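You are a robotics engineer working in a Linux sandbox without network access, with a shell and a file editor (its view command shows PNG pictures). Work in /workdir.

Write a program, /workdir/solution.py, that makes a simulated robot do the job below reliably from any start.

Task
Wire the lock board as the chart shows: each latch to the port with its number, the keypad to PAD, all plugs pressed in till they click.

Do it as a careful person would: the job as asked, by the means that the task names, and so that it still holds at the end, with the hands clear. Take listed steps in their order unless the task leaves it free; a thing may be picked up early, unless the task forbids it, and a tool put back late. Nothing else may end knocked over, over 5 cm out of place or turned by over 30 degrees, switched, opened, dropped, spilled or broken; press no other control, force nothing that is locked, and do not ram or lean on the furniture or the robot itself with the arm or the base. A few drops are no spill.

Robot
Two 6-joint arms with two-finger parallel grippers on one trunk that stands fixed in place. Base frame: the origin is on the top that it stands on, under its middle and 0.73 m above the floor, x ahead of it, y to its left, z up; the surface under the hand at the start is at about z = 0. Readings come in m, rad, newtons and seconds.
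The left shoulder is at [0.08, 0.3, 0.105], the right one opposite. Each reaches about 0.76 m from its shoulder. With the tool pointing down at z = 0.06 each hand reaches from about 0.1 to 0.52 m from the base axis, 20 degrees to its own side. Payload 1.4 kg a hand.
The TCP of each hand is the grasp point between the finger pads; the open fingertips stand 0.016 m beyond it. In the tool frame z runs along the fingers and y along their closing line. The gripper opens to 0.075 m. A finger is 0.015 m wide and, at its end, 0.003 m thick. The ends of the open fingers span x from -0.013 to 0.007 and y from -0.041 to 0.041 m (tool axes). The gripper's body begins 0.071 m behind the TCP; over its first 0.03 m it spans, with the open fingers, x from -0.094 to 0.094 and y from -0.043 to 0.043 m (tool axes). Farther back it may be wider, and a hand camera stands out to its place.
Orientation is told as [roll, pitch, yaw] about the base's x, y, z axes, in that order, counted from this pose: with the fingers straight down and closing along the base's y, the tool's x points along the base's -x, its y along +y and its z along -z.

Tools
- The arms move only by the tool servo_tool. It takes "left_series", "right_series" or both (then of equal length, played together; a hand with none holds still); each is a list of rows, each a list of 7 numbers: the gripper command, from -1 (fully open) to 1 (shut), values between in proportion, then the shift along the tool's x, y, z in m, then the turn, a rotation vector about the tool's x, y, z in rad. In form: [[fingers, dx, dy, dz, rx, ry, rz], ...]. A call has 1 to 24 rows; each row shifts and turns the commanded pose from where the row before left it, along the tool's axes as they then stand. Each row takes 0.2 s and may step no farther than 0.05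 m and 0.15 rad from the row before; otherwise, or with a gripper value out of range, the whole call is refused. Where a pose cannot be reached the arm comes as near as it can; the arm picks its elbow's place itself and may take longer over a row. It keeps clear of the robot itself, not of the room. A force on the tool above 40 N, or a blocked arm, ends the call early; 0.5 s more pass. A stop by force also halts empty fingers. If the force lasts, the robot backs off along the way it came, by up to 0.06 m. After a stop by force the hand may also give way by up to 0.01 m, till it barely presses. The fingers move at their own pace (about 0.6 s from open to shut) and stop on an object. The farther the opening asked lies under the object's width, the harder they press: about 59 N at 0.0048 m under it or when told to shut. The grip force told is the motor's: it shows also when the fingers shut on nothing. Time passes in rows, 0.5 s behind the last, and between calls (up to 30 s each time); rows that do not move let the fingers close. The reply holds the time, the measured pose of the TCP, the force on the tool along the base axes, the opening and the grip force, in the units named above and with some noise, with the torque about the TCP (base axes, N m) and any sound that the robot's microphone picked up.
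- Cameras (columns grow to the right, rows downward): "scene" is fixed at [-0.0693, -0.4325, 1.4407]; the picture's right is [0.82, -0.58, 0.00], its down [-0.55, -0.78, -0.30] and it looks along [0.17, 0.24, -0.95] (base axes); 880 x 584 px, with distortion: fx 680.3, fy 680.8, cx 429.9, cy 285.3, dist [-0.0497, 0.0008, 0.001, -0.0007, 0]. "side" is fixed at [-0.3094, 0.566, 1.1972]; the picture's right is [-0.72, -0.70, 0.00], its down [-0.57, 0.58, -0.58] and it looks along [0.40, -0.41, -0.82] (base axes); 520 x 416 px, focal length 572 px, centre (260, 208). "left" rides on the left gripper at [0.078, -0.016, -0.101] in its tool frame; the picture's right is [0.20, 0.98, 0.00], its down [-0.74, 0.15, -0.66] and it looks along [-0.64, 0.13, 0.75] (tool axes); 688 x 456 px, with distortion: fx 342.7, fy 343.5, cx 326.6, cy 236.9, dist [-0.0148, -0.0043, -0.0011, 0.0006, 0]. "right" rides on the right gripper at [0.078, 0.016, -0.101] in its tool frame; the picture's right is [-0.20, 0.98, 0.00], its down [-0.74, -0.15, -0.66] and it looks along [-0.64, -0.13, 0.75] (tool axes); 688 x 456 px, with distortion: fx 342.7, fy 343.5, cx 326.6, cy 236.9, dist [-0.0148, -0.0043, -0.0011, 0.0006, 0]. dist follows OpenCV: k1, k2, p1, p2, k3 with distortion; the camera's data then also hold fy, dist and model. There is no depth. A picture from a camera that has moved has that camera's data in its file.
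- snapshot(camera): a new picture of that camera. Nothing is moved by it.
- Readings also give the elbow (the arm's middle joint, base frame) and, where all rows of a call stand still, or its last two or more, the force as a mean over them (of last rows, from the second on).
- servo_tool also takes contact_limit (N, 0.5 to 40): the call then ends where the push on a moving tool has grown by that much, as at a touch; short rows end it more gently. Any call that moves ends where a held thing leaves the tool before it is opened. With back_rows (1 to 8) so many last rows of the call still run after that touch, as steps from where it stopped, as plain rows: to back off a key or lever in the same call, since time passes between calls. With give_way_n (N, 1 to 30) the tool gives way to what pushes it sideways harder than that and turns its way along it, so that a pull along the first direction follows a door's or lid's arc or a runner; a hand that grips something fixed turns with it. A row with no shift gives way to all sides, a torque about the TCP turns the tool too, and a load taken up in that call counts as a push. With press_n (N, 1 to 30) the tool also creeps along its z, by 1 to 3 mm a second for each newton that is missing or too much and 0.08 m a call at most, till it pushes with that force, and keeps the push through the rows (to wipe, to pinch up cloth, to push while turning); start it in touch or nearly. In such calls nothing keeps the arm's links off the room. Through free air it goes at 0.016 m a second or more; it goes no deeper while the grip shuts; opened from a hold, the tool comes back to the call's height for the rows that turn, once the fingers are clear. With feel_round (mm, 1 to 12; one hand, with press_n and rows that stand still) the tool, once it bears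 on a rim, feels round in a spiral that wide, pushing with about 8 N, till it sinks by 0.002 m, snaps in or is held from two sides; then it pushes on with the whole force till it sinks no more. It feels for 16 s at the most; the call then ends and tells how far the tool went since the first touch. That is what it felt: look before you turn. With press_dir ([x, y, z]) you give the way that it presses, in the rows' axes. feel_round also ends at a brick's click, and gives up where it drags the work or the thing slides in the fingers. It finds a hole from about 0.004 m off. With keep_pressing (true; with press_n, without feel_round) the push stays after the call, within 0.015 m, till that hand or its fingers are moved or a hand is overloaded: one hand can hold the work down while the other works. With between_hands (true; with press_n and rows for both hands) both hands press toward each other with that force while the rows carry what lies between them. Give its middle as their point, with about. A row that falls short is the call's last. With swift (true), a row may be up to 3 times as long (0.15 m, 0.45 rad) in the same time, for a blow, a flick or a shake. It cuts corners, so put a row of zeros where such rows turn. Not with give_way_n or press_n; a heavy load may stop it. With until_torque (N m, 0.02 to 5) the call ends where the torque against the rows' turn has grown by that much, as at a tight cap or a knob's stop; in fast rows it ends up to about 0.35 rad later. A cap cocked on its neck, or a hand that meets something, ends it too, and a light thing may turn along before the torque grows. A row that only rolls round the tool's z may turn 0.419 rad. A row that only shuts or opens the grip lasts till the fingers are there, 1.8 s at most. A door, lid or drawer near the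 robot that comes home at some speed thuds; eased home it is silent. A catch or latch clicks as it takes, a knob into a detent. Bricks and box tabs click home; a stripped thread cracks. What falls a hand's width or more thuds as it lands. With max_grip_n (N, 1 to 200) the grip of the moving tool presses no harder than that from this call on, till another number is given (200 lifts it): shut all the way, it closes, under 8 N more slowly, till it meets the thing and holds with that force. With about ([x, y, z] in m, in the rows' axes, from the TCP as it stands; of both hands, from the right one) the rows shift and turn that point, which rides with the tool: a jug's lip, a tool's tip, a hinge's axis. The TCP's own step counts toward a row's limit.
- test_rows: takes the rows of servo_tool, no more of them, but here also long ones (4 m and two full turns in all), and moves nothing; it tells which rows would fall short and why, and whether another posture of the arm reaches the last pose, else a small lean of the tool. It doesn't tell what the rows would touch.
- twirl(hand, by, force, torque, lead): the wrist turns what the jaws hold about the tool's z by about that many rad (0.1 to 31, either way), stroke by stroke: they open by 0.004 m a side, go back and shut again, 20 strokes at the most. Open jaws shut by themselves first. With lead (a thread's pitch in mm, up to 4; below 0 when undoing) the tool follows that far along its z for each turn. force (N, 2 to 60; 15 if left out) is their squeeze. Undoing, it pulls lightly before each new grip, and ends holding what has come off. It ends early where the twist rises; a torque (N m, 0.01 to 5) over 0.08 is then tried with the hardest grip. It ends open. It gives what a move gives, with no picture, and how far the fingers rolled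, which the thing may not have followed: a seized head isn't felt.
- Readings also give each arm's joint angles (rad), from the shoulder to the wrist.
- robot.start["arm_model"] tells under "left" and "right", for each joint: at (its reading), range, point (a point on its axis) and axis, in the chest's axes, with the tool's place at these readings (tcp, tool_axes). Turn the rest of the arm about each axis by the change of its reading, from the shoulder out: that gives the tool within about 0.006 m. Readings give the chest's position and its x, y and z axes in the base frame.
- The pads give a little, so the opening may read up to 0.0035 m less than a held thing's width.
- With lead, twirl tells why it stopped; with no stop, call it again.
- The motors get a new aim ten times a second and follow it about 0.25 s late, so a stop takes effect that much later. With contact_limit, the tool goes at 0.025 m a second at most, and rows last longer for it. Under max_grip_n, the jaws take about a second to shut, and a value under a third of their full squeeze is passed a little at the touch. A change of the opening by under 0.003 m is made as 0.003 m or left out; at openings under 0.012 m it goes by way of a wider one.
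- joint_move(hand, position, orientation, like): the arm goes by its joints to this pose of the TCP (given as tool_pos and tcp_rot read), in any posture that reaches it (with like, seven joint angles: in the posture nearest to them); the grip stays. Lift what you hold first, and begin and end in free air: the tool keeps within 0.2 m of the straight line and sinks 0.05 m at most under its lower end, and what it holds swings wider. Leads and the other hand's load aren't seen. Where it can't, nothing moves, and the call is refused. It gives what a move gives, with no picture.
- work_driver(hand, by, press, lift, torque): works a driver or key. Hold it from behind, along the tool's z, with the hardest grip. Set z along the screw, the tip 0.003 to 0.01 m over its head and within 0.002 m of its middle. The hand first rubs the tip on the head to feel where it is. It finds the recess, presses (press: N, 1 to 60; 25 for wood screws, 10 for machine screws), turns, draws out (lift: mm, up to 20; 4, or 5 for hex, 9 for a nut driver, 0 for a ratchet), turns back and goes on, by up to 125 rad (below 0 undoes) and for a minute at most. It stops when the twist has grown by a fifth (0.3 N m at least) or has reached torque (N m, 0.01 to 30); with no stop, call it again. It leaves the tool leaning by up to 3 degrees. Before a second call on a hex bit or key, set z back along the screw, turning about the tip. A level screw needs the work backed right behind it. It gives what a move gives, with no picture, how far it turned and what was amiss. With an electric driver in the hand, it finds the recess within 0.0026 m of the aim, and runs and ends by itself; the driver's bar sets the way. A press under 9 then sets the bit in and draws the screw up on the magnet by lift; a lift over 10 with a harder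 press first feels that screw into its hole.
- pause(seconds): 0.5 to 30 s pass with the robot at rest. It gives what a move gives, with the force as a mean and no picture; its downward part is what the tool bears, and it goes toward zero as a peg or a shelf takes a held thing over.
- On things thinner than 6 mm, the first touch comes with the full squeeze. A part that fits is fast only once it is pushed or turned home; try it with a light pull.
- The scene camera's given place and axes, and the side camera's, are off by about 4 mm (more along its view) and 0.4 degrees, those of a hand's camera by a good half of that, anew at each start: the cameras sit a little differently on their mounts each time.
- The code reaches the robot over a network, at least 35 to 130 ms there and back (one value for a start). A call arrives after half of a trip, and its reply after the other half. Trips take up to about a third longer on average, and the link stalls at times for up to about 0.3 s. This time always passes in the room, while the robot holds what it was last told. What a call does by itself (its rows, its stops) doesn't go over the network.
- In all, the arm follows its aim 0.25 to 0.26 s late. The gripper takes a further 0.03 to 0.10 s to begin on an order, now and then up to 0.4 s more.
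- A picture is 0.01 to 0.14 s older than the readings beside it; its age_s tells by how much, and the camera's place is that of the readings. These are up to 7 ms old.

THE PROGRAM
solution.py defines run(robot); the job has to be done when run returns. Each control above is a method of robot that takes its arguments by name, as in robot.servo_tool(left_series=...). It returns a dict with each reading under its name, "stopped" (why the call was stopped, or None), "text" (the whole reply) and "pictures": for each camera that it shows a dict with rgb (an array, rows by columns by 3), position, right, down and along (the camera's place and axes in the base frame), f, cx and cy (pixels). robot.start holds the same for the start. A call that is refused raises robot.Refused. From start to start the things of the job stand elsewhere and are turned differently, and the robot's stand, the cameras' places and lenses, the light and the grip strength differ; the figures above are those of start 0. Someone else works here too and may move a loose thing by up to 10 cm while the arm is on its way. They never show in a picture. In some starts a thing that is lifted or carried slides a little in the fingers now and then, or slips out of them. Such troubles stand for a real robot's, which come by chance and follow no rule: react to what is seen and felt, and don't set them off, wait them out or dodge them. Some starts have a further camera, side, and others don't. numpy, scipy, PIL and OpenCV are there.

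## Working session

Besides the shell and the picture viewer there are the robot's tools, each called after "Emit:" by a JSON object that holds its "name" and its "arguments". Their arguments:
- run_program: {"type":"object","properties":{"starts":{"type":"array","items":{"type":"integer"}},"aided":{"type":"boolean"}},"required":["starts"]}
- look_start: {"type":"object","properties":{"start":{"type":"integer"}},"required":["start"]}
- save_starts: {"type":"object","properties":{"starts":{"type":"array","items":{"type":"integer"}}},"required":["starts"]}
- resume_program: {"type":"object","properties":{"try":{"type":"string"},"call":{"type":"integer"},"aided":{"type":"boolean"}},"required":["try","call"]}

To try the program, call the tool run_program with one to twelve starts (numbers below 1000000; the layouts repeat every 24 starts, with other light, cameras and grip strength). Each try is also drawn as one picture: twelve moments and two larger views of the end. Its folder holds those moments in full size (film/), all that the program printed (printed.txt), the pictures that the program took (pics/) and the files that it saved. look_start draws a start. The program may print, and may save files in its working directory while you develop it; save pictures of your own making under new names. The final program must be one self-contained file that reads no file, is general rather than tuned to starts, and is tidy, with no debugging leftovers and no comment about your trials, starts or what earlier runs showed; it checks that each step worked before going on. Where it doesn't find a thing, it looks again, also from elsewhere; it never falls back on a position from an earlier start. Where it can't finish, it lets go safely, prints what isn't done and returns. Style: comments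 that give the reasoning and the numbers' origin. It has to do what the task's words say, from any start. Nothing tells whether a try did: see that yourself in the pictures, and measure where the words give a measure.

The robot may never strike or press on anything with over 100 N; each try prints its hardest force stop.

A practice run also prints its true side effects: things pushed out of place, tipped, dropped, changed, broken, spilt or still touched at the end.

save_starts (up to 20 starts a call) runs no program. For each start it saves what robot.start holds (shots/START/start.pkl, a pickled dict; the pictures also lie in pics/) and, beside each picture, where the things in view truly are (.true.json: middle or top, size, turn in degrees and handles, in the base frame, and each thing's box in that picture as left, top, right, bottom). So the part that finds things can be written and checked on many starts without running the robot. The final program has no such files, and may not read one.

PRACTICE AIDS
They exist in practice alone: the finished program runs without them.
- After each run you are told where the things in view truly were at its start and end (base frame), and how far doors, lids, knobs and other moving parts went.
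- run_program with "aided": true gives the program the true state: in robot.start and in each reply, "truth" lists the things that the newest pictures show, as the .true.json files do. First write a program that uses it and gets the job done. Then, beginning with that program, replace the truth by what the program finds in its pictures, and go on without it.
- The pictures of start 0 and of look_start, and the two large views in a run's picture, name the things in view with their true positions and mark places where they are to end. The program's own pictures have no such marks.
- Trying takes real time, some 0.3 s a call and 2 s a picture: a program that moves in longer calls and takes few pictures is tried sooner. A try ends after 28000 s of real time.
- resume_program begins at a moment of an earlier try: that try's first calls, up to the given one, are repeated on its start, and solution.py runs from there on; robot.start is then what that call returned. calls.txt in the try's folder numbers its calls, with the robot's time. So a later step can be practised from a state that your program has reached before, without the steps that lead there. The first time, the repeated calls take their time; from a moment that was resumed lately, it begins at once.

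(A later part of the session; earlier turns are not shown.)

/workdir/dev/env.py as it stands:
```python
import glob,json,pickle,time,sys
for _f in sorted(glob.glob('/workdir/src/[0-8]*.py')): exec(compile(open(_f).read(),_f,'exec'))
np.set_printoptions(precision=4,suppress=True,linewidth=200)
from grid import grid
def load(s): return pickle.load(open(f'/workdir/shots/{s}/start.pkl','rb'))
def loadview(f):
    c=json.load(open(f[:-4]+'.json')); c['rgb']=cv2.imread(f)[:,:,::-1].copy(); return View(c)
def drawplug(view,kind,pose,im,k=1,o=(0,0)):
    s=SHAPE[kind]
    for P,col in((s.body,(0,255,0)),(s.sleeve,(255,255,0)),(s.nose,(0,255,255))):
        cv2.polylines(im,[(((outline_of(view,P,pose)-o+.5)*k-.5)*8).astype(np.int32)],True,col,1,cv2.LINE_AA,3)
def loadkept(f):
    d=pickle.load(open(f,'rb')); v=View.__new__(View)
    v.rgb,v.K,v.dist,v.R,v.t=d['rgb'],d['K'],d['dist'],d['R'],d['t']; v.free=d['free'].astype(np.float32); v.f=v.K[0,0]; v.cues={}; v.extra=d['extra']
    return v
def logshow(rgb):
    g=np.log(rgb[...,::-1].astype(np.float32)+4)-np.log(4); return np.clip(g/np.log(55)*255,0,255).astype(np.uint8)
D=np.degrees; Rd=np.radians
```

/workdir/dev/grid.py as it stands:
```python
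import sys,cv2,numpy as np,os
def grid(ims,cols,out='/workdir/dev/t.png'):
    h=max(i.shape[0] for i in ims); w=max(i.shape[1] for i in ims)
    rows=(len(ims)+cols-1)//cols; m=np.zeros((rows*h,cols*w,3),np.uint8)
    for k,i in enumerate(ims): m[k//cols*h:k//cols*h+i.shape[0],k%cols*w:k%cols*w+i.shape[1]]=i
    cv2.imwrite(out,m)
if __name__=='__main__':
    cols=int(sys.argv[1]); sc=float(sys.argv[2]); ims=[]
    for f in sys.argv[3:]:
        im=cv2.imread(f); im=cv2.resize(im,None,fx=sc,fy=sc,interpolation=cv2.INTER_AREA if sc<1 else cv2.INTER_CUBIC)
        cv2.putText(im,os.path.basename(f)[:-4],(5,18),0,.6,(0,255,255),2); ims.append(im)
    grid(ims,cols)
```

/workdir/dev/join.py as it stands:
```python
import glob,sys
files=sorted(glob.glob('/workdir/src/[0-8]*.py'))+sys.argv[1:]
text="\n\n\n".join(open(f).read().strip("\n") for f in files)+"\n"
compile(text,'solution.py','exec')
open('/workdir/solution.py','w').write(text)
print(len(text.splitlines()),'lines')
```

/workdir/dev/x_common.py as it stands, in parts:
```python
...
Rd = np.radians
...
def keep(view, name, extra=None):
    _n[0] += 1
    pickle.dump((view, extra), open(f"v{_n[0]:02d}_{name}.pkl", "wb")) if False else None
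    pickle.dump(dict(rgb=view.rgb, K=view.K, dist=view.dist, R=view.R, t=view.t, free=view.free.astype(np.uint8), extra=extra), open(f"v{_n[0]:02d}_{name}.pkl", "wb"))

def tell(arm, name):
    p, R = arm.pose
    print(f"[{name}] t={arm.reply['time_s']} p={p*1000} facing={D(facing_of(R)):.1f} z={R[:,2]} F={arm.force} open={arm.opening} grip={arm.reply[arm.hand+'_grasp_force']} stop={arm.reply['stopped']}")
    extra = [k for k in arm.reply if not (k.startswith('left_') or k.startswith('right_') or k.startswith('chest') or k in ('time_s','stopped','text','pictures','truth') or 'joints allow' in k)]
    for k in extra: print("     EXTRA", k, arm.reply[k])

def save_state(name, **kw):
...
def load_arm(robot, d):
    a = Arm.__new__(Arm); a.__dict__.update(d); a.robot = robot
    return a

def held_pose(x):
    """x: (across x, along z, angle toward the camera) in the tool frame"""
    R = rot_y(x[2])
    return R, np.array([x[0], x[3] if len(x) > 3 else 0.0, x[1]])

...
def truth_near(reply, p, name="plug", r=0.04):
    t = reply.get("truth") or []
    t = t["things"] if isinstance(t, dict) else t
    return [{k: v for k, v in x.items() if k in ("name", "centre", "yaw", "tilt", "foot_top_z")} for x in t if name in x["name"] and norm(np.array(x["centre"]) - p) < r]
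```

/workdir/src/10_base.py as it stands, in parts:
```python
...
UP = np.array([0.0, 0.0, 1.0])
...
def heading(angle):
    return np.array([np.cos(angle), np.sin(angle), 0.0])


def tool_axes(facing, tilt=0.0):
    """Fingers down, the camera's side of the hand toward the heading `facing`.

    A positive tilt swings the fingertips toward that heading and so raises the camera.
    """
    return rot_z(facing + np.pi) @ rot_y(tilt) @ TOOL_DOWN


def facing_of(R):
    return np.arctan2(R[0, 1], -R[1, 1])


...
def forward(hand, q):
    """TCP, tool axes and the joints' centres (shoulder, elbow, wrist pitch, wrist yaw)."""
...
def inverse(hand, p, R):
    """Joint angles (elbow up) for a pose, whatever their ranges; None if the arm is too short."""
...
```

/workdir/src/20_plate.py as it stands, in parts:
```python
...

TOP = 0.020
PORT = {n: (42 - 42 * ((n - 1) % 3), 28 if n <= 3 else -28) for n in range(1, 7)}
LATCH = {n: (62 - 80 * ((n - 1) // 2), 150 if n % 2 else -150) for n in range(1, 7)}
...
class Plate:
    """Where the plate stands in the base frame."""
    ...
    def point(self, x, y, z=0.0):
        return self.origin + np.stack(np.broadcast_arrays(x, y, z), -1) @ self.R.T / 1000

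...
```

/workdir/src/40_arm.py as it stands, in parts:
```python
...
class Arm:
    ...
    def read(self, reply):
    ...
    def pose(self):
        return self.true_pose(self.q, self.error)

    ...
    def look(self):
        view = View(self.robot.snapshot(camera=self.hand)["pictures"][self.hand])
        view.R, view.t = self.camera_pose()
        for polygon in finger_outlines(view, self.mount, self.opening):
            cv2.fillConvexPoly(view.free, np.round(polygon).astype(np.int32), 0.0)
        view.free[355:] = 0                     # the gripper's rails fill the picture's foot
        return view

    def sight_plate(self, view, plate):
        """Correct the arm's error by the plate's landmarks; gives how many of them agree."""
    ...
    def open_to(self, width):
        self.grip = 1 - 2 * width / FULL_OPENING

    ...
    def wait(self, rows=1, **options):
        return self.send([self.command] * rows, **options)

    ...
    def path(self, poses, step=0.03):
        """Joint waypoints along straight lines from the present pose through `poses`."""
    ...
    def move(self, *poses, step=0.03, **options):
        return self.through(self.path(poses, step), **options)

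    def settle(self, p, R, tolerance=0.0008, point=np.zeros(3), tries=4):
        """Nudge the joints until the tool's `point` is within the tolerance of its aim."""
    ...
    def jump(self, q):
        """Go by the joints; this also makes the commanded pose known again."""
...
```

Emit:
{"name": "resume_program", "arguments": {"try": "011_start20", "call": 64, "aided": true}}

```text
start 20: the program ran to its end; ended at 69 s after 23 calls; force stops 0; side effects: lock plug4b is still touched; lock red lead4 is still touched; picture: runs/012_start20/film.png
truly, at the start (base frame, m): red lead middle [0.153, 0.327, 0.003]; red plug middle [0.149, 0.23, 0.007], turned 12.0 degrees; red plug middle [0.196, 0.24, 0.007], turned 12.0 degrees; red lead middle [0.23, -0.425, 0.003]; red plug middle [0.253, -0.331, 0.007], turned -180.0 degrees; red plug middle [0.206, -0.331, 0.007], turned 180.0 degrees; red lead middle [0.275, 0.352, 0.003]; red plug middle [0.289, 0.256, 0.007], turned 22.0 degrees; red plug middle [0.333, 0.275, 0.007], turned 22.0 degrees; red lead middle [0.296, -0.415, 0.003]; red plug middle [0.336, -0.327, 0.007], turned 170.0 degrees; red plug middle [0.288, -0.319, 0.007], turned 170.0 degrees; red lead middle [0.478, 0.37, 0.003]; red plug middle [0.432, 0.284, 0.007], turned -14.0 degrees; red plug middle [0.479, 0.273, 0.007], turned -14.0 degrees; red lead middle [0.505, -0.447, 0.004]
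truly, at the end (base frame, m): red lead middle [0.153, 0.327, 0.003]; red plug middle [0.149, 0.23, 0.007], turned 12.0 degrees; red plug middle [0.196, 0.24, 0.007], turned 12.0 degrees; red lead middle [0.23, -0.425, 0.003]; red plug middle [0.253, -0.331, 0.007], turned -180.0 degrees; red plug middle [0.206, -0.331, 0.007], turned 180.0 degrees; red lead middle [0.275, 0.352, 0.003]; red plug middle [0.289, 0.256, 0.007], turned 22.0 degrees; red plug middle [0.333, 0.275, 0.007], turned 22.0 degrees; red lead middle [0.296, -0.415, 0.003]; red plug middle [0.336, -0.327, 0.007], turned 170.0 degrees; red plug middle [0.288, -0.319, 0.007], turned 170.0 degrees; red lead middle [0.357, 0.18, 0.099]; red plug middle [0.374, 0.182, 0.016], turned -14.0 degrees; red plug middle [0.389, 0.108, 0.036], turned -1.0 degrees; red lead middle [0.505, -0.447, 0.004]
0089 -0.0138  0.0166 -0.016   0.0161  0.0147  0.0261  0.007  -0.0132 -0.0017  0.0001  0.0003 -0.001  -0.0001 -0.0011 -0.0026 -0.0008]
marks 5
True
marks 5
[over] t=56.1 p=[375.4377  99.1341  73.5847] facing=-91.2 z=[-0.0024  0.1722 -0.9851] F=[-3.4  2.5 -1.3] open=0.0139 grip=52.4 stop=None
  my centre [388.5154 105.1115  60.2219] tip off [-0.8556  0.1525 19.3009]
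[{'name': 'red plug', 'centre': [0.377, 0.181, 0.019], 'yaw': -23.0, 'tilt': 45, 'foot_top_z': [-0.002, 0.041]}, {'name': 'red plug', 'centre': [0.389, 0.108, 0.056], 'yaw': -1.0, 'tilt': 6, 'foot_top_z': [0.034, 0.079]}]
marks 5
False
marks 4
[over] t=60.7 p=[375.961   98.6483  57.6077] facing=-91.4 z=[-0.0003  0.1718 -0.9851] F=[-0.8  0.2 -0.4] open=0.0139 grip=52.9 stop=None
  my centre [388.6412 104.2019  44.0476] tip off [-0.2662 -0.3472  3.3221]
[{'name': 'red plug', 'centre': [0.375, 0.18, 0.018], 'yaw': -25.0, 'tilt': 53, 'foot_top_z': [-0.003, 0.038]}, {'name': 'red plug', 'centre': [0.39, 0.107, 0.04], 'yaw': -1.0, 'tilt': 6, 'foot_top_z': [0.018, 0.063]}]
[press 4] t=62.9 p=[376.849   98.182   55.1334] facing=-91.3 z=[ 0.005   0.1668 -0.986 ] F=[ 3.8 -2.7  3.3] open=0.0139 grip=53.1 stop=None
tip off [ 0.8102 -0.9865  0.8278]
['time_s: 62.9', "left joints allow a turn about the tool's z of: [4.189, 0.0]"]
[{'name': 'red plug', 'centre': [0.39, 0.107, 0.038], 'yaw': -1.0, 'tilt': 6, 'foot_top_z': [0.016, 0.061]}]
[press 10] t=64.8 p=[376.9443  98.8224  53.9549] facing=-91.3 z=[ 0.0105  0.1638 -0.9864] F=[ 4.2 -3.2  8.2] open=0.0139 grip=53.0 stop=None
tip off [ 1.0981 -0.4505 -0.3613]
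['time_s: 64.8', "left joints allow a turn about the tool's z of: [4.189, 0.0]"]
[{'name': 'red plug', 'centre': [0.39, 0.107, 0.037], 'yaw': -1.0, 'tilt': 6, 'foot_top_z': [0.014, 0.06]}]
[press 16] t=66.7 p=[376.1316  99.2177  52.804 ] facing=-91.2 z=[ 0.0256  0.1557 -0.9875] F=[ 0.6 -3.1 13.8] open=0.0139 grip=53.3 stop=None
tip off [ 0.8122 -0.3372 -1.5334]
['time_s: 66.7', "left joints allow a turn about the tool's z of: [4.189, 0.0]"]
[{'name': 'red plug', 'centre': [0.39, 0.107, 0.037], 'yaw': -1.0, 'tilt': 7, 'foot_top_z': [0.014, 0.06]}]
[press 24] t=68.6 p=[375.8187  99.3834  51.5417] facing=-91.2 z=[ 0.037   0.1486 -0.9882] F=[-0.4 -1.  21.2] open=0.0139 grip=52.4 stop=None
tip off [ 0.8951 -0.4164 -2.808 ]
['time_s: 68.6', "left joints allow a turn about the tool's z of: [4.189, 0.0]"]
[{'name': 'red plug', 'centre': [0.389, 0.108, 0.036], 'yaw': -1.0, 'tilt': 8, 'foot_top_z': [0.013, 0.059]}]
```

```bash
cd /workdir; cat runs/012_start20/printed.txt | cut -c1-700
```

```text
[{'name': 'red plug', 'centre': [0.383, 0.187, 0.016], 'yaw': -15.0, 'tilt': 58, 'foot_top_z': [-0.004, 0.037]}, {'name': 'red plug', 'centre': [0.407, 0.165, 0.046], 'yaw': 0.0, 'tilt': 7, 'foot_top_z': [0.023, 0.069]}]
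[start] t=53.8 p=[393.3923 155.4693  62.7114] facing=-90.1 z=[-0.0125  0.1619 -0.9867] F=[ 0.8 -0.7 -2.2] open=0.0139 grip=53.3 stop=None
[ 0.0089 -0.0138  0.0166 -0.016   0.0161  0.0147  0.0261  0.007  -0.0132 -0.0017  0.0001  0.0003 -0.001  -0.0001 -0.0011 -0.0026 -0.0008]
marks 5
True
marks 5
[over] t=56.1 p=[375.4377  99.1341  73.5847] facing=-91.2 z=[-0.0024  0.1722 -0.9851] F=[-3.4  2.5 -1.3] open=0.0139 grip=52.4 stop=None
  my centre [388.5154 105.1115  60.2219] tip off [-0.8556  0.1525 19.3009]
[{'name': 'red plug', 'centre': [0.377, 0.181, 0.019], 'yaw': -23.0, 'tilt': 45, 'foot_top_z': [-0.002, 0.041]}, {'name': 'red plug', 'centre': [0.389, 0.108, 0.056], 'yaw': -1.0, 'tilt': 6, 'foot_top_z': [0.034, 0.079]}]
marks 5
False
marks 4
[over] t=60.7 p=[375.961   98.6483  57.6077] facing=-91.4 z=[-0.0003  0.1718 -0.9851] F=[-0.8  0.2 -0.4] open=0.0139 grip=52.9 stop=None
  my centre [388.6412 104.2019  44.0476] tip off [-0.2662 -0.3472  3.3221]
[{'name': 'red plug', 'centre': [0.375, 0.18, 0.018], 'yaw': -25.0, 'tilt': 53, 'foot_top_z': [-0.003, 0.038]}, {'name': 'red plug', 'centre': [0.39, 0.107, 0.04], 'yaw': -1.0, 'tilt': 6, 'foot_top_z': [0.018, 0.063]}]
[press 4] t=62.9 p=[376.849   98.182   55.1334] facing=-91.3 z=[ 0.005   0.1668 -0.986 ] F=[ 3.8 -2.7  3.3] open=0.0139 grip=53.1 stop=None
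tip off [ 0.8102 -0.9865  0.8278]
['time_s: 62.9', "left joints allow a turn about the tool's z of: [4.189, 0.0]"]
[{'name': 'red plug', 'centre': [0.39, 0.107, 0.038], 'yaw': -1.0, 'tilt': 6, 'foot_top_z': [0.016, 0.061]}]
[press 10] t=64.8 p=[376.9443  98.8224  53.9549] facing=-91.3 z=[ 0.0105  0.1638 -0.9864] F=[ 4.2 -3.2  8.2] open=0.0139 grip=53.0 stop=None
tip off [ 1.0981 -0.4505 -0.3613]
['time_s: 64.8', "left joints allow a turn about the tool's z of: [4.189, 0.0]"]
[{'name': 'red plug', 'centre': [0.39, 0.107, 0.037], 'yaw': -1.0, 'tilt': 6, 'foot_top_z': [0.014, 0.06]}]
[press 16] t=66.7 p=[376.1316  99.2177  52.804 ] facing=-91.2 z=[ 0.0256  0.1557 -0.9875] F=[ 0.6 -3.1 13.8] open=0.0139 grip=53.3 stop=None
tip off [ 0.8122 -0.3372 -1.5334]
['time_s: 66.7', "left joints allow a turn about the tool's z of: [4.189, 0.0]"]
[{'name': 'red plug', 'centre': [0.39, 0.107, 0.037], 'yaw': -1.0, 'tilt': 7, 'foot_top_z': [0.014, 0.06]}]
[press 24] t=68.6 p=[375.8187  99.3834  51.5417] facing=-91.2 z=[ 0.037   0.1486 -0.9882] F=[-0.4 -1.  21.2] open=0.0139 grip=52.4 stop=None
tip off [ 0.8951 -0.4164 -2.808 ]
['time_s: 68.6', "left joints allow a turn about the tool's z of: [4.189, 0.0]"]
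[{'name': 'red plug', 'centre': [0.389, 0.108, 0.036], 'yaw': -1.0, 'tilt': 8, 'foot_top_z': [0.013, 0.059]}]
```

```bash
cd /workdir; python3 - <<'EOF'
import sys; sys.path.insert(0,'/workdir/dev')
from env import *
fs=sorted(glob.glob('/workdir/runs/012_start20/pics/*left.png')); print(fs)
ims=[]
for f in [fs[2],fs[-5],fs[-4],fs[-3],fs[-1]]:
    im=cv2.imread(f)[110:260,270:370]
    ims.append(cv2.resize(cv2.convertScaleAbs(im,alpha=1.5),None,fx=3.6,fy=3.6,interpolation=cv2.INTER_CUBIC))
grid(ims,5)
EOF
ls runs/012_start20/film; cat runs/012_start20/calls.txt | tail -24
```

```text
['/workdir/runs/012_start20/pics/079_left.png', '/workdir/runs/012_start20/pics/082_left.png', '/workdir/runs/012_start20/pics/084_left.png', '/workdir/runs/012_start20/pics/085_left.png', '/workdir/runs/012_start20/pics/087_left.png', '/workdir/runs/012_start20/pics/093_left.png', '/workdir/runs/012_start20/pics/094_left.png', '/workdir/runs/012_start20/pics/096_left.png', '/workdir/runs/012_start20/pics/098_left.png', '/workdir/runs/012_start20/pics/101_left.png', '/workdir/runs/012_start20/pics/103_left.png']
00_38s.png
01_43s.png
02_43s.png
03_49s.png
04_49s.png
05_55s.png
06_55s.png
07_61s.png
08_61s.png
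09_67s.png
10_67s.png
11_69s.png
64 52.7 s servo_tool
65 53.8 s pause
66 53.9 s snapshot
67 55.1 s servo_tool
68 55.2 s snapshot
69 56.1 s servo_tool
70 56.2 s snapshot
71 56.4 s snapshot
72 57.2 s servo_tool
73 57.3 s snapshot
74 58.2 s servo_tool
75 59.0 s servo_tool
76 59.8 s servo_tool
77 60.7 s servo_tool
78 60.8 s snapshot
79 61.0 s snapshot
80 62.9 s servo_tool
81 63.0 s snapshot
82 64.8 s servo_tool
83 64.9 s snapshot
84 66.7 s servo_tool
85 66.8 s snapshot
86 68.6 s servo_tool
87 68.7 s snapshot
```

View /workdir/dev/t.png

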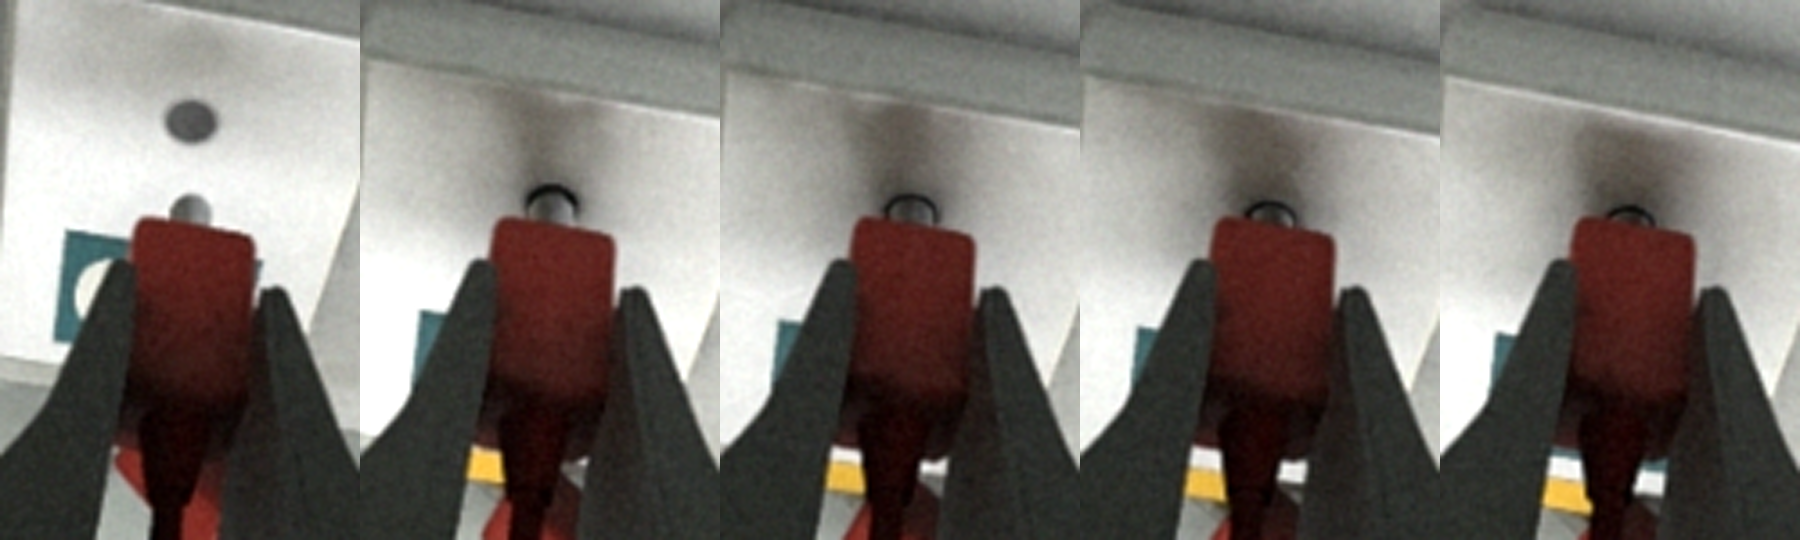

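```bash
cd /workdir; cat > dev/x5.py <<'EOF'
def run(robot):
    st = pickle.load(open("/workdir/runs/012_start20/s4.pkl", "rb"))
    arm = load_arm(robot, st["arm"]); plate = Plate(*st["plate"][0][:2], st["plate"][1])
    g = np.array([-0.0047, 0.0172, Rd(16), 0])
    Rp, c = held_pose(g)
    tip = c + Rp[:, 2] * 0.021
    R = tool_axes(Rd(-90), -g[2])
    hole = plate.point(*LATCH[3])
    def rep(name):
        tell(arm, name)
        p, Rt = arm.pose
        print("   tip off", (p + Rt @ tip - hole) * 1000, truth_near(robot.snapshot(camera="left"), p + Rt @ c + [0.013, 0, 0], r=0.02))
    arm.move((hole + [0, 0, 0.003] - R @ tip, R))
    v = arm.look(); print("marks", arm.sight_plate(v, plate)); keep(v, "over")
    print(arm.settle(hole + [0, 0, 0.001] - R @ tip, R, point=tip))
    rep("over")
    d = (arm.pose[1].T @ -UP).tolist()
    for f in (4, 8, 12, 16, 20, 25, 30):
        arm.wait(6, press_n=f, press_dir=d, keep_pressing=True); rep(f"press {f}")
    arm.open_to(0.026); arm.wait(3); rep("open")
    p, Rt = arm.pose
    arm.move((p + [0, 0, 0.02], Rt), (p + [0, -0.04, 0.05], Rt), (p + [0, -0.06, 0.08], Rt))
    arm.open_to(0.075)
    arm.move((plate.point(-18, 150, 100), tool_axes(Rd(-120), Rd(0))))
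    v = arm.look(); print("marks", arm.sight_plate(v, plate)); keep(v, "after")
    print(truth_near(robot.snapshot(camera="left"), hole, "red", r=0.15))
    arm.move((plate.point(-18, 170, 100), tool_axes(Rd(-200), Rd(0))))
    v = arm.look(); print("marks", arm.sight_plate(v, plate)); keep(v, "after")
    print(truth_near(robot.snapshot(camera="left"), hole, "red", r=0.15))
    save_state("s5", arm=arm, plate=(plate.origin, plate.yaw), g=g)
EOF
python3 dev/join.py dev/x_common.py dev/x5.py
```

```text
878 lines
```

Emit:
{"name": "resume_program", "arguments": {"try": "012_start20", "call": 79, "aided": true}}

```text
start 20: the program ran to its end; ended at 85 s after 30 calls; force stops 1, the hardest at 40 N; side effects: none; picture: runs/013_start20/film.png
truly, at the start (base frame, m): red lead middle [0.153, 0.327, 0.003]; red plug middle [0.149, 0.23, 0.007], turned 12.0 degrees; red plug middle [0.196, 0.24, 0.007], turned 12.0 degrees; red lead middle [0.23, -0.425, 0.003]; red plug middle [0.253, -0.331, 0.007], turned -180.0 degrees; red plug middle [0.206, -0.331, 0.007], turned 180.0 degrees; red lead middle [0.275, 0.352, 0.003]; red plug middle [0.289, 0.256, 0.007], turned 22.0 degrees; red plug middle [0.333, 0.275, 0.007], turned 22.0 degrees; red lead middle [0.296, -0.415, 0.003]; red plug middle [0.336, -0.327, 0.007], turned 170.0 degrees; red plug middle [0.288, -0.319, 0.007], turned 170.0 degrees; red lead middle [0.478, 0.37, 0.003]; red plug middle [0.432, 0.284, 0.007], turned -14.0 degrees; red plug middle [0.479, 0.273, 0.007], turned -14.0 degrees; red lead middle [0.505, -0.447, 0.004]
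truly, at the end (base frame, m): red lead middle [0.153, 0.327, 0.003]; red plug middle [0.149, 0.23, 0.007], turned 12.0 degrees; red plug middle [0.196, 0.24, 0.007], turned 12.0 degrees; red lead middle [0.23, -0.425, 0.003]; red plug middle [0.253, -0.331, 0.007], turned -180.0 degrees; red plug middle [0.206, -0.331, 0.007], turned 180.0 degrees; red lead middle [0.275, 0.352, 0.003]; red plug middle [0.289, 0.256, 0.007], turned 22.0 degrees; red plug middle [0.333, 0.275, 0.007], turned 22.0 degrees; red lead middle [0.296, -0.415, 0.003]; red plug middle [0.336, -0.327, 0.007], turned 170.0 degrees; red plug middle [0.288, -0.319, 0.007], turned 170.0 degrees; red lead middle [0.31, 0.249, 0.009]; red plug middle [0.376, 0.194, 0.007], turned 65.0 degrees; red plug middle [0.368, 0.174, 0.018], turned 25.0 degrees; red lead middle [0.505, -0.447, 0.004]
off [-2.5825  0.1586  0.4859] [{'name': 'red plug', 'centre': [0.387, 0.106, 0.041], 'yaw': -5.0, 'tilt': 1, 'foot_top_z': [0.018, 0.063]}]
[press 8] t=69.3 p=[373.6052  93.7826  56.5215] facing=-94.5 z=[ 0.0056  0.2742 -0.9617] F=[ 5.3 -2.1  9.1] open=0.0139 grip=53.0 stop=None
   tip off [-2.4442 -0.1099  0.2703] [{'name': 'red plug', 'centre': [0.387, 0.106, 0.041], 'yaw': -5.0, 'tilt': 1, 'foot_top_z': [0.018, 0.063]}]
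[press 12] t=71.2 p=[373.3892  93.918   56.2437] facing=-94.5 z=[ 0.0118  0.2726 -0.9621] F=[ 4.9 -2.7 12. ] open=0.0139 grip=52.4 stop=None
   tip off [-2.4258 -0.0337 -0.0209] [{'name': 'red plug', 'centre': [0.387, 0.106, 0.041], 'yaw': -5.0, 'tilt': 1, 'foot_top_z': [0.018, 0.063]}]
[press 16] t=73.2 p=[372.8565  94.0785  55.9639] facing=-94.6 z=[ 0.0195  0.2661 -0.9637] F=[ 3.8 -1.8 14.7] open=0.0139 grip=53.1 stop=None
   tip off [-2.6704 -0.1165 -0.3573] [{'name': 'red plug', 'centre': [0.387, 0.106, 0.041], 'yaw': -5.0, 'tilt': 0, 'foot_top_z': [0.018, 0.063]}]
[press 20] t=75.1 p=[372.5337  94.3232  55.5863] facing=-94.6 z=[ 0.0267  0.2626 -0.9645] F=[ 2.5 -0.4 19. ] open=0.0139 grip=53.4 stop=None
   tip off [-2.7204 -0.0047 -0.7614] [{'name': 'red plug', 'centre': [0.387, 0.106, 0.041], 'yaw': -5.0, 'tilt': 1, 'foot_top_z': [0.018, 0.063]}]
[press 25] t=77.0 p=[372.0927  94.8     55.1219] facing=-94.6 z=[ 0.0385  0.2548 -0.9662] F=[ 1.1  0.4 23.6] open=0.0139 grip=53.7 stop=None
   tip off [-2.7165  0.1773 -1.2817] [{'name': 'red plug', 'centre': [0.387, 0.106, 0.041], 'yaw': -5.0, 'tilt': 1, 'foot_top_z': [0.018, 0.063]}]
[press 30] t=78.9 p=[370.8677  96.2686  52.9366] facing=-94.6 z=[ 0.0422  0.2526 -0.9666] F=[-2.1  1.3 27.5] open=0.0139 grip=52.8 stop=None
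   tip off [-3.8056  1.565  -3.4804] [{'name': 'red plug', 'centre': [0.386, 0.106, 0.041], 'yaw': -5.0, 'tilt': 2, 'foot_top_z': [0.018, 0.063]}]
[open] t=80.4 p=[371.7318  94.7243  34.4916] facing=-94.7 z=[ 0.026   0.2632 -0.9644] F=[ 0.7 -0.4 19.8] open=0.0258 grip=0.1 stop=None
   tip off [ -3.5499   0.4191 -21.8512] []
marks 5
[{'name': 'red plug', 'centre': [0.376, 0.194, 0.007], 'yaw': 65.0, 'tilt': 90, 'foot_top_z': [0.0, 0.014]}, {'name': 'red plug', 'centre': [0.368, 0.174, 0.018], 'yaw': 25.0, 'tilt': 99, 'foot_top_z': [0.006, 0.031]}]
marks 5
[{'name': 'red plug', 'centre': [0.376, 0.194, 0.007], 'yaw': 65.0, 'tilt': 90, 'foot_top_z': [0.0, 0.014]}, {'name': 'red plug', 'centre': [0.368, 0.174, 0.018], 'yaw': 25.0, 'tilt': 99, 'foot_top_z': [0.006, 0.031]}]
```

```bash
cd /workdir; head -20 runs/013_start20/printed.txt | cut -c1-300; python3 dev/grid.py 2 1 $(ls runs/013_start20/pics/*left.png | tail -3 | sed -n '1p;3p')
```

```text
marks 4
False
[over] t=65.5 p=[372.8228  94.7733  57.2057] facing=-94.6 z=[ 0.0017  0.2784 -0.9605] F=[-1.8  0.9 -0.4] open=0.0139 grip=52.8 stop=None
   tip off [-3.3755  1.0416  0.9955] [{'name': 'red plug', 'centre': [0.387, 0.106, 0.041], 'yaw': -5.0, 'tilt': 1, 'foot_top_z': [0.018, 0.063]}]
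[press 4] t=67.4 p=[373.5138  93.9718  56.717 ] facing=-94.6 z=[ 0.0044  0.2763 -0.9611] F=[ 3.6 -1.7  5.7] open=0.0139 grip=52.8 stop=None
   tip off [-2.5825  0.1586  0.4859] [{'name': 'red plug', 'centre': [0.387, 0.106, 0.041], 'yaw': -5.0, 'tilt': 1, 'foot_top_z': [0.018, 0.063]}]
[press 8] t=69.3 p=[373.6052  93.7826  56.5215] facing=-94.5 z=[ 0.0056  0.2742 -0.9617] F=[ 5.3 -2.1  9.1] open=0.0139 grip=53.0 stop=None
   tip off [-2.4442 -0.1099  0.2703] [{'name': 'red plug', 'centre': [0.387, 0.106, 0.041], 'yaw': -5.0, 'tilt': 1, 'foot_top_z': [0.018, 0.063]}]
[press 12] t=71.2 p=[373.3892  93.918   56.2437] facing=-94.5 z=[ 0.0118  0.2726 -0.9621] F=[ 4.9 -2.7 12. ] open=0.0139 grip=52.4 stop=None
   tip off [-2.4258 -0.0337 -0.0209] [{'name': 'red plug', 'centre': [0.387, 0.106, 0.041], 'yaw': -5.0, 'tilt': 1, 'foot_top_z': [0.018, 0.063]}]
[press 16] t=73.2 p=[372.8565  94.0785  55.9639] facing=-94.6 z=[ 0.0195  0.2661 -0.9637] F=[ 3.8 -1.8 14.7] open=0.0139 grip=53.1 stop=None
   tip off [-2.6704 -0.1165 -0.3573] [{'name': 'red plug', 'centre': [0.387, 0.106, 0.041], 'yaw': -5.0, 'tilt': 0, 'foot_top_z': [0.018, 0.063]}]
[press 20] t=75.1 p=[372.5337  94.3232  55.5863] facing=-94.6 z=[ 0.0267  0.2626 -0.9645] F=[ 2.5 -0.4 19. ] open=0.0139 grip=53.4 stop=None
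   tip off [-2.7204 -0.0047 -0.7614] [{'name': 'red plug', 'centre': [0.387, 0.106, 0.041], 'yaw': -5.0, 'tilt': 1, 'foot_top_z': [0.018, 0.063]}]
[press 25] t=77.0 p=[372.0927  94.8     55.1219] facing=-94.6 z=[ 0.0385  0.2548 -0.9662] F=[ 1.1  0.4 23.6] open=0.0139 grip=53.7 stop=None
   tip off [-2.7165  0.1773 -1.2817] [{'name': 'red plug', 'centre': [0.387, 0.106, 0.041], 'yaw': -5.0, 'tilt': 1, 'foot_top_z': [0.018, 0.063]}]
[press 30] t=78.9 p=[370.8677  96.2686  52.9366] facing=-94.6 z=[ 0.0422  0.2526 -0.9666] F=[-2.1  1.3 27.5] open=0.0139 grip=52.8 stop=None
   tip off [-3.8056  1.565  -3.4804] [{'name': 'red plug', 'centre': [0.386, 0.106, 0.041], 'yaw': -5.0, 'tilt': 2, 'foot_top_z': [0.018, 0.063]}]
[open] t=80.4 p=[371.7318  94.7243  34.4916] facing=-94.7 z=[ 0.026   0.2632 -0.9644] F=[ 0.7 -0.4 19.8] open=0.0258 grip=0.1 stop=None
   tip off [ -3.5499   0.4191 -21.8512] []
```

View /workdir/dev/t.png

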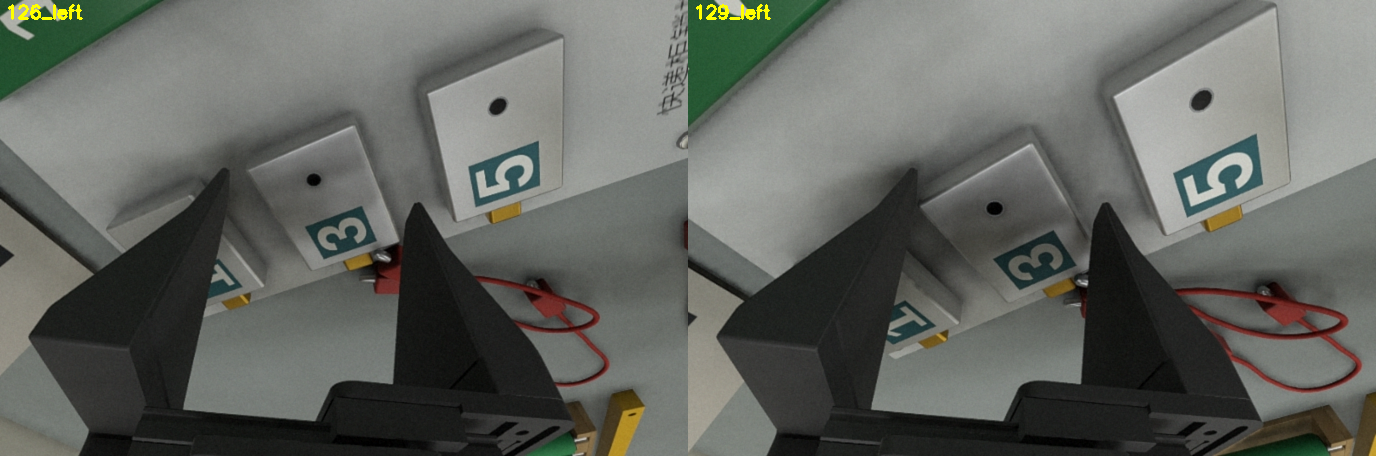

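```bash
cd /workdir; python3 - <<'EOF'
s=open('dev/x5.py').read()
s=s.replace("tool_axes(Rd(-90), -g[2])","tool_axes(Rd(-112), -g[2])")
s=s.replace("    arm.move((hole + [0, 0, 0.003] - R @ tip, R))","    arm.move((hole + [0, 0, 0.006] - R @ tip, R))\n    arm.move((hole + [0, 0, 0.003] - R @ tip, R))")
s=s.replace("for f in (4, 8, 12, 16, 20, 25, 30):","for f in (4, 8, 12, 16, 20):")
s=s.replace("    arm.open_to(0.026); arm.wait(3); rep(\"open\")","""    arm.wait(1); rep("still")
    arm.jump(arm.q); rep("jumped")
    arm.open_to(0.026); arm.wait(3); rep("open")""")
open('dev/x5.py','w').write(s)
EOF
python3 dev/join.py dev/x_common.py dev/x5.py
```

```text
881 lines
```

Emit:
{"name": "resume_program", "arguments": {"try": "012_start20", "call": 79, "aided": true}}

```text
start 20: the program ran to its end; ended at 84 s after 28 calls; force stops 0; side effects: lock red lead4 is still touched; picture: runs/014_start20/film.png
truly, at the start (base frame, m): red lead middle [0.153, 0.327, 0.003]; red plug middle [0.149, 0.23, 0.007], turned 12.0 degrees; red plug middle [0.196, 0.24, 0.007], turned 12.0 degrees; red lead middle [0.23, -0.425, 0.003]; red plug middle [0.253, -0.331, 0.007], turned -180.0 degrees; red plug middle [0.206, -0.331, 0.007], turned 180.0 degrees; red lead middle [0.275, 0.352, 0.003]; red plug middle [0.289, 0.256, 0.007], turned 22.0 degrees; red plug middle [0.333, 0.275, 0.007], turned 22.0 degrees; red lead middle [0.296, -0.415, 0.003]; red plug middle [0.336, -0.327, 0.007], turned 170.0 degrees; red plug middle [0.288, -0.319, 0.007], turned 170.0 degrees; red lead middle [0.478, 0.37, 0.003]; red plug middle [0.432, 0.284, 0.007], turned -14.0 degrees; red plug middle [0.479, 0.273, 0.007], turned -14.0 degrees; red lead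 middle [0.505, -0.447, 0.004]
truly, at the end (base frame, m): red lead middle [0.153, 0.327, 0.003]; red plug middle [0.149, 0.23, 0.007], turned 12.0 degrees; red plug middle [0.196, 0.24, 0.007], turned 12.0 degrees; red lead middle [0.23, -0.425, 0.003]; red plug middle [0.253, -0.331, 0.007], turned -180.0 degrees; red plug middle [0.206, -0.331, 0.007], turned 180.0 degrees; red lead middle [0.275, 0.352, 0.003]; red plug middle [0.289, 0.256, 0.007], turned 22.0 degrees; red plug middle [0.333, 0.275, 0.007], turned 22.0 degrees; red lead middle [0.296, -0.415, 0.003]; red plug middle [0.336, -0.327, 0.007], turned 170.0 degrees; red plug middle [0.288, -0.319, 0.007], turned 170.0 degrees; red lead middle [0.399, 0.162, 0.104]; red plug middle [0.382, 0.185, 0.019], turned -2.0 degrees; red plug middle [0.389, 0.105, 0.032], turned -23.0 degrees; red lead middle [0.505, -0.447, 0.004]
.0139 grip=52.8 stop=None
   tip off [-0.5452  0.2276 -3.5965] [{'name': 'red plug', 'centre': [0.39, 0.105, 0.037], 'yaw': -23.0, 'tilt': 1, 'foot_top_z': [0.015, 0.059]}]
[press 12] t=70.2 p=[371.324   95.1077  51.2984] facing=-112.7 z=[ 0.1243  0.2448 -0.9616] F=[ 0.9 -0.3 10.6] open=0.0139 grip=53.4 stop=None
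   tip off [-0.5994  0.1918 -4.9496] [{'name': 'red plug', 'centre': [0.39, 0.105, 0.036], 'yaw': -23.0, 'tilt': 1, 'foot_top_z': [0.014, 0.058]}]
[press 16] t=72.1 p=[371.0336  95.4143  50.2304] facing=-112.6 z=[ 0.1309  0.2399 -0.9619] F=[ 0.5 -0.2 13.3] open=0.0139 grip=53.0 stop=None
   tip off [-0.6368  0.3151 -6.028 ] [{'name': 'red plug', 'centre': [0.389, 0.105, 0.035], 'yaw': -23.0, 'tilt': 2, 'foot_top_z': [0.013, 0.058]}]
[press 20] t=74.0 p=[371.043   95.3152  45.8723] facing=-112.8 z=[ 0.1359  0.2379 -0.9617] F=[ 1.7 -0.5 19.2] open=0.0139 grip=53.3 stop=None
     EXTRA heard snap
   tip off [ -0.4437   0.1396 -10.3796] [{'name': 'red plug', 'centre': [0.389, 0.105, 0.031], 'yaw': -23.0, 'tilt': 2, 'foot_top_z': [0.009, 0.054]}]
[still] t=75.0 p=[371.0444  95.3153  45.879 ] facing=-112.8 z=[ 0.1377  0.2371 -0.9617] F=[ 0.8 -1.4 18.9] open=0.0139 grip=52.4 stop=None
   tip off [ -0.3731   0.11   -10.3704] [{'name': 'red plug', 'centre': [0.389, 0.105, 0.031], 'yaw': -23.0, 'tilt': 2, 'foot_top_z': [0.009, 0.054]}]
[jumped] t=75.9 p=[370.8609  96.2121  47.4693] facing=-112.8 z=[ 0.1359  0.2379 -0.9617] F=[-0.3 -0.3  0.6] open=0.0139 grip=52.7 stop=None
   tip off [-0.6239  1.0384 -8.782 ] [{'name': 'red plug', 'centre': [0.389, 0.105, 0.032], 'yaw': -23.0, 'tilt': 2, 'foot_top_z': [0.009, 0.054]}]
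[open] t=77.2 p=[371.0609  95.9099  47.2769] facing=-112.8 z=[ 0.1378  0.2371 -0.9617] F=[ 0.8 -0.2  0.9] open=0.0258 grip=0.0 stop=None
   tip off [-0.3551  0.7063 -8.972 ] [{'name': 'red plug', 'centre': [0.389, 0.105, 0.032], 'yaw': -23.0, 'tilt': 2, 'foot_top_z': [0.009, 0.054]}]
marks 5
[{'name': 'red lead', 'centre': [0.335, 0.154, 0.092]}, {'name': 'red plug', 'centre': [0.367, 0.189, 0.013], 'yaw': 21.0, 'tilt': 61, 'foot_top_z': [-0.005, 0.03]}, {'name': 'red plug', 'centre': [0.389, 0.105, 0.032], 'yaw': -23.0, 'tilt': 2, 'foot_top_z': [0.009, 0.054]}]
marks 13
[{'name': 'red lead', 'centre': [0.399, 0.162, 0.104]}, {'name': 'red plug', 'centre': [0.382, 0.185, 0.019], 'yaw': -2.0, 'tilt': 32, 'foot_top_z': [-0.004, 0.043]}, {'name': 'red plug', 'centre': [0.389, 0.105, 0.032], 'yaw': -23.0, 'tilt': 2, 'foot_top_z': [0.009, 0.054]}]
```

```bash
cd /workdir; head -8 runs/014_start20/printed.txt | cut -c1-300; python3 dev/grid.py 2 1 $(ls runs/014_start20/pics/*left.png | tail -3 | sed -n '1p;3p')
```

```text
marks 5
True
[over] t=64.5 p=[372.2871  94.9972  56.5949] facing=-112.6 z=[ 0.1047  0.253  -0.9618] F=[ 4.3 -1.6  1.7] open=0.0139 grip=53.2 stop=None
   tip off [-0.3724  0.391   0.3393] [{'name': 'red plug', 'centre': [0.39, 0.105, 0.04], 'yaw': -23.0, 'tilt': 0, 'foot_top_z': [0.018, 0.063]}]
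[press 4] t=66.4 p=[371.9963  94.8997  54.2179] facing=-112.7 z=[ 0.1075  0.2519 -0.9618] F=[ 4.1 -2.6  4.7] open=0.0139 grip=53.0 stop=None
   tip off [-0.5566  0.2499 -2.0374] [{'name': 'red plug', 'centre': [0.39, 0.105, 0.038], 'yaw': -23.0, 'tilt': 0, 'foot_top_z': [0.016, 0.06]}]
[press 8] t=68.3 p=[371.7103  95.0031  52.657 ] facing=-112.7 z=[ 0.1154  0.2485 -0.9617] F=[ 4.1 -2.5  6.8] open=0.0139 grip=52.8 stop=None
   tip off [-0.5452  0.2276 -3.5965] [{'name': 'red plug', 'centre': [0.39, 0.105, 0.037], 'yaw': -23.0, 'tilt': 1, 'foot_top_z': [0.015, 0.059]}]
```

View /workdir/dev/t.png

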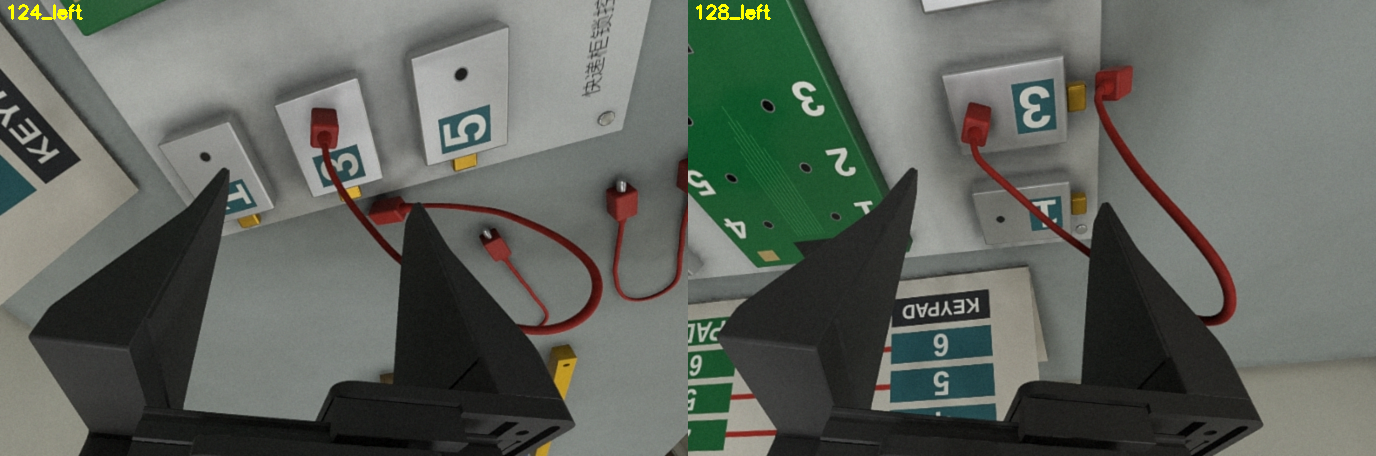

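```bash
cd /workdir; sed -i 's/^TOP = 0.020/TOP = 0.018/' src/20_plate.py; tail -12 runs/014_start20/calls.txt; cat > dev/x6.py <<'EOF'
def run(robot):
    st = pickle.load(open("/workdir/runs/014_start20/s5.pkl", "rb"))
    arm = load_arm(robot, st["arm"]); plate = Plate(*st["plate"][0][:2], st["plate"][1])
    arm.error[10] -= 0.002
    arm.read(robot.pause(seconds=0.5)); arm.open_to(0.026)
    arm.command = forward("left", arm.q)[:2]
    arm.jump(arm.q)
    hole = plate.point(*LATCH[3])
    p, Rt = arm.pose
    f = heading(facing_of(Rt))
    arm.move((p + 0.03 * f + [0, 0, 0.005], Rt), (p + 0.06 * f + [0, 0, 0.04], Rt))
    arm.open_to(0.075)
    for (x, y, z, fa, t) in [(-50, 90, 70, -120, 0), (-30, 110, 120, -120, 20), (-110, 130, 110, -150, 15), (-140, 200, 100, -190, 0), (-110, 130, 110, -150, 15), (50, 110, 100, -100, 15)]:
        arm.move((plate.point(x, y, z), tool_axes(Rd(fa), Rd(t))))
        v = arm.look(); print("marks", arm.sight_plate(v, plate))
        r = robot.snapshot(camera="left")
        tr = truth_near(r, hole, "plug", r=0.15)
        keep(v, "B", dict(truth=r["truth"], error=arm.error.copy()))
        print(tr, [(t["top_z"], t["corners"]) for t in r["truth"] if "lead" in t["name"] and t["top_z"] > 0.03])
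    robot.snapshot(camera="side"); robot.snapshot(camera="scene")
    save_state("s6", arm=arm, plate=(plate.origin, plate.yaw))
    log = []
    rng = np.random.default_rng(0)
    send = arm.send
    def logged(poses, **o):
        q0 = arm.q.copy(); r = send(poses, **o); log.append((q0, inverse("left", *arm.command), arm.q.copy())); return r
    arm.send = logged
    for k in range(12):
        p = plate.point(rng.uniform(-60, 0), rng.uniform(10, 60), 45); R = tool_axes(Rd(rng.uniform(-170, -120)), Rd(-15))
        tip = np.array([0.001, 0, 0.037])
        arm.move((p + [0, 0, 0.01], R)); arm.move((p, R))
        n = len(log)
        e0 = (arm.pose[0] + arm.pose[1] @ tip - p - R @ tip) * 1000
        ok = arm.settle(p, R, point=tip, tolerance=0.0005, tries=6)
        print(ok, len(log) - n, e0, (arm.pose[0] + arm.pose[1] @ tip - p - R @ tip) * 1000)
    pickle.dump(log, open("log.pkl", "wb"))
EOF
python3 dev/join.py dev/x_common.py dev/x6.py
```

```text
96 75.0 s snapshot
97 75.9 s joint_move
98 76.0 s snapshot
99 77.2 s servo_tool
100 77.3 s snapshot
101 78.9 s servo_tool
102 80.1 s servo_tool
103 80.2 s snapshot
104 80.4 s snapshot
105 83.5 s servo_tool
106 83.6 s snapshot
107 83.9 s snapshot
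884 lines
```

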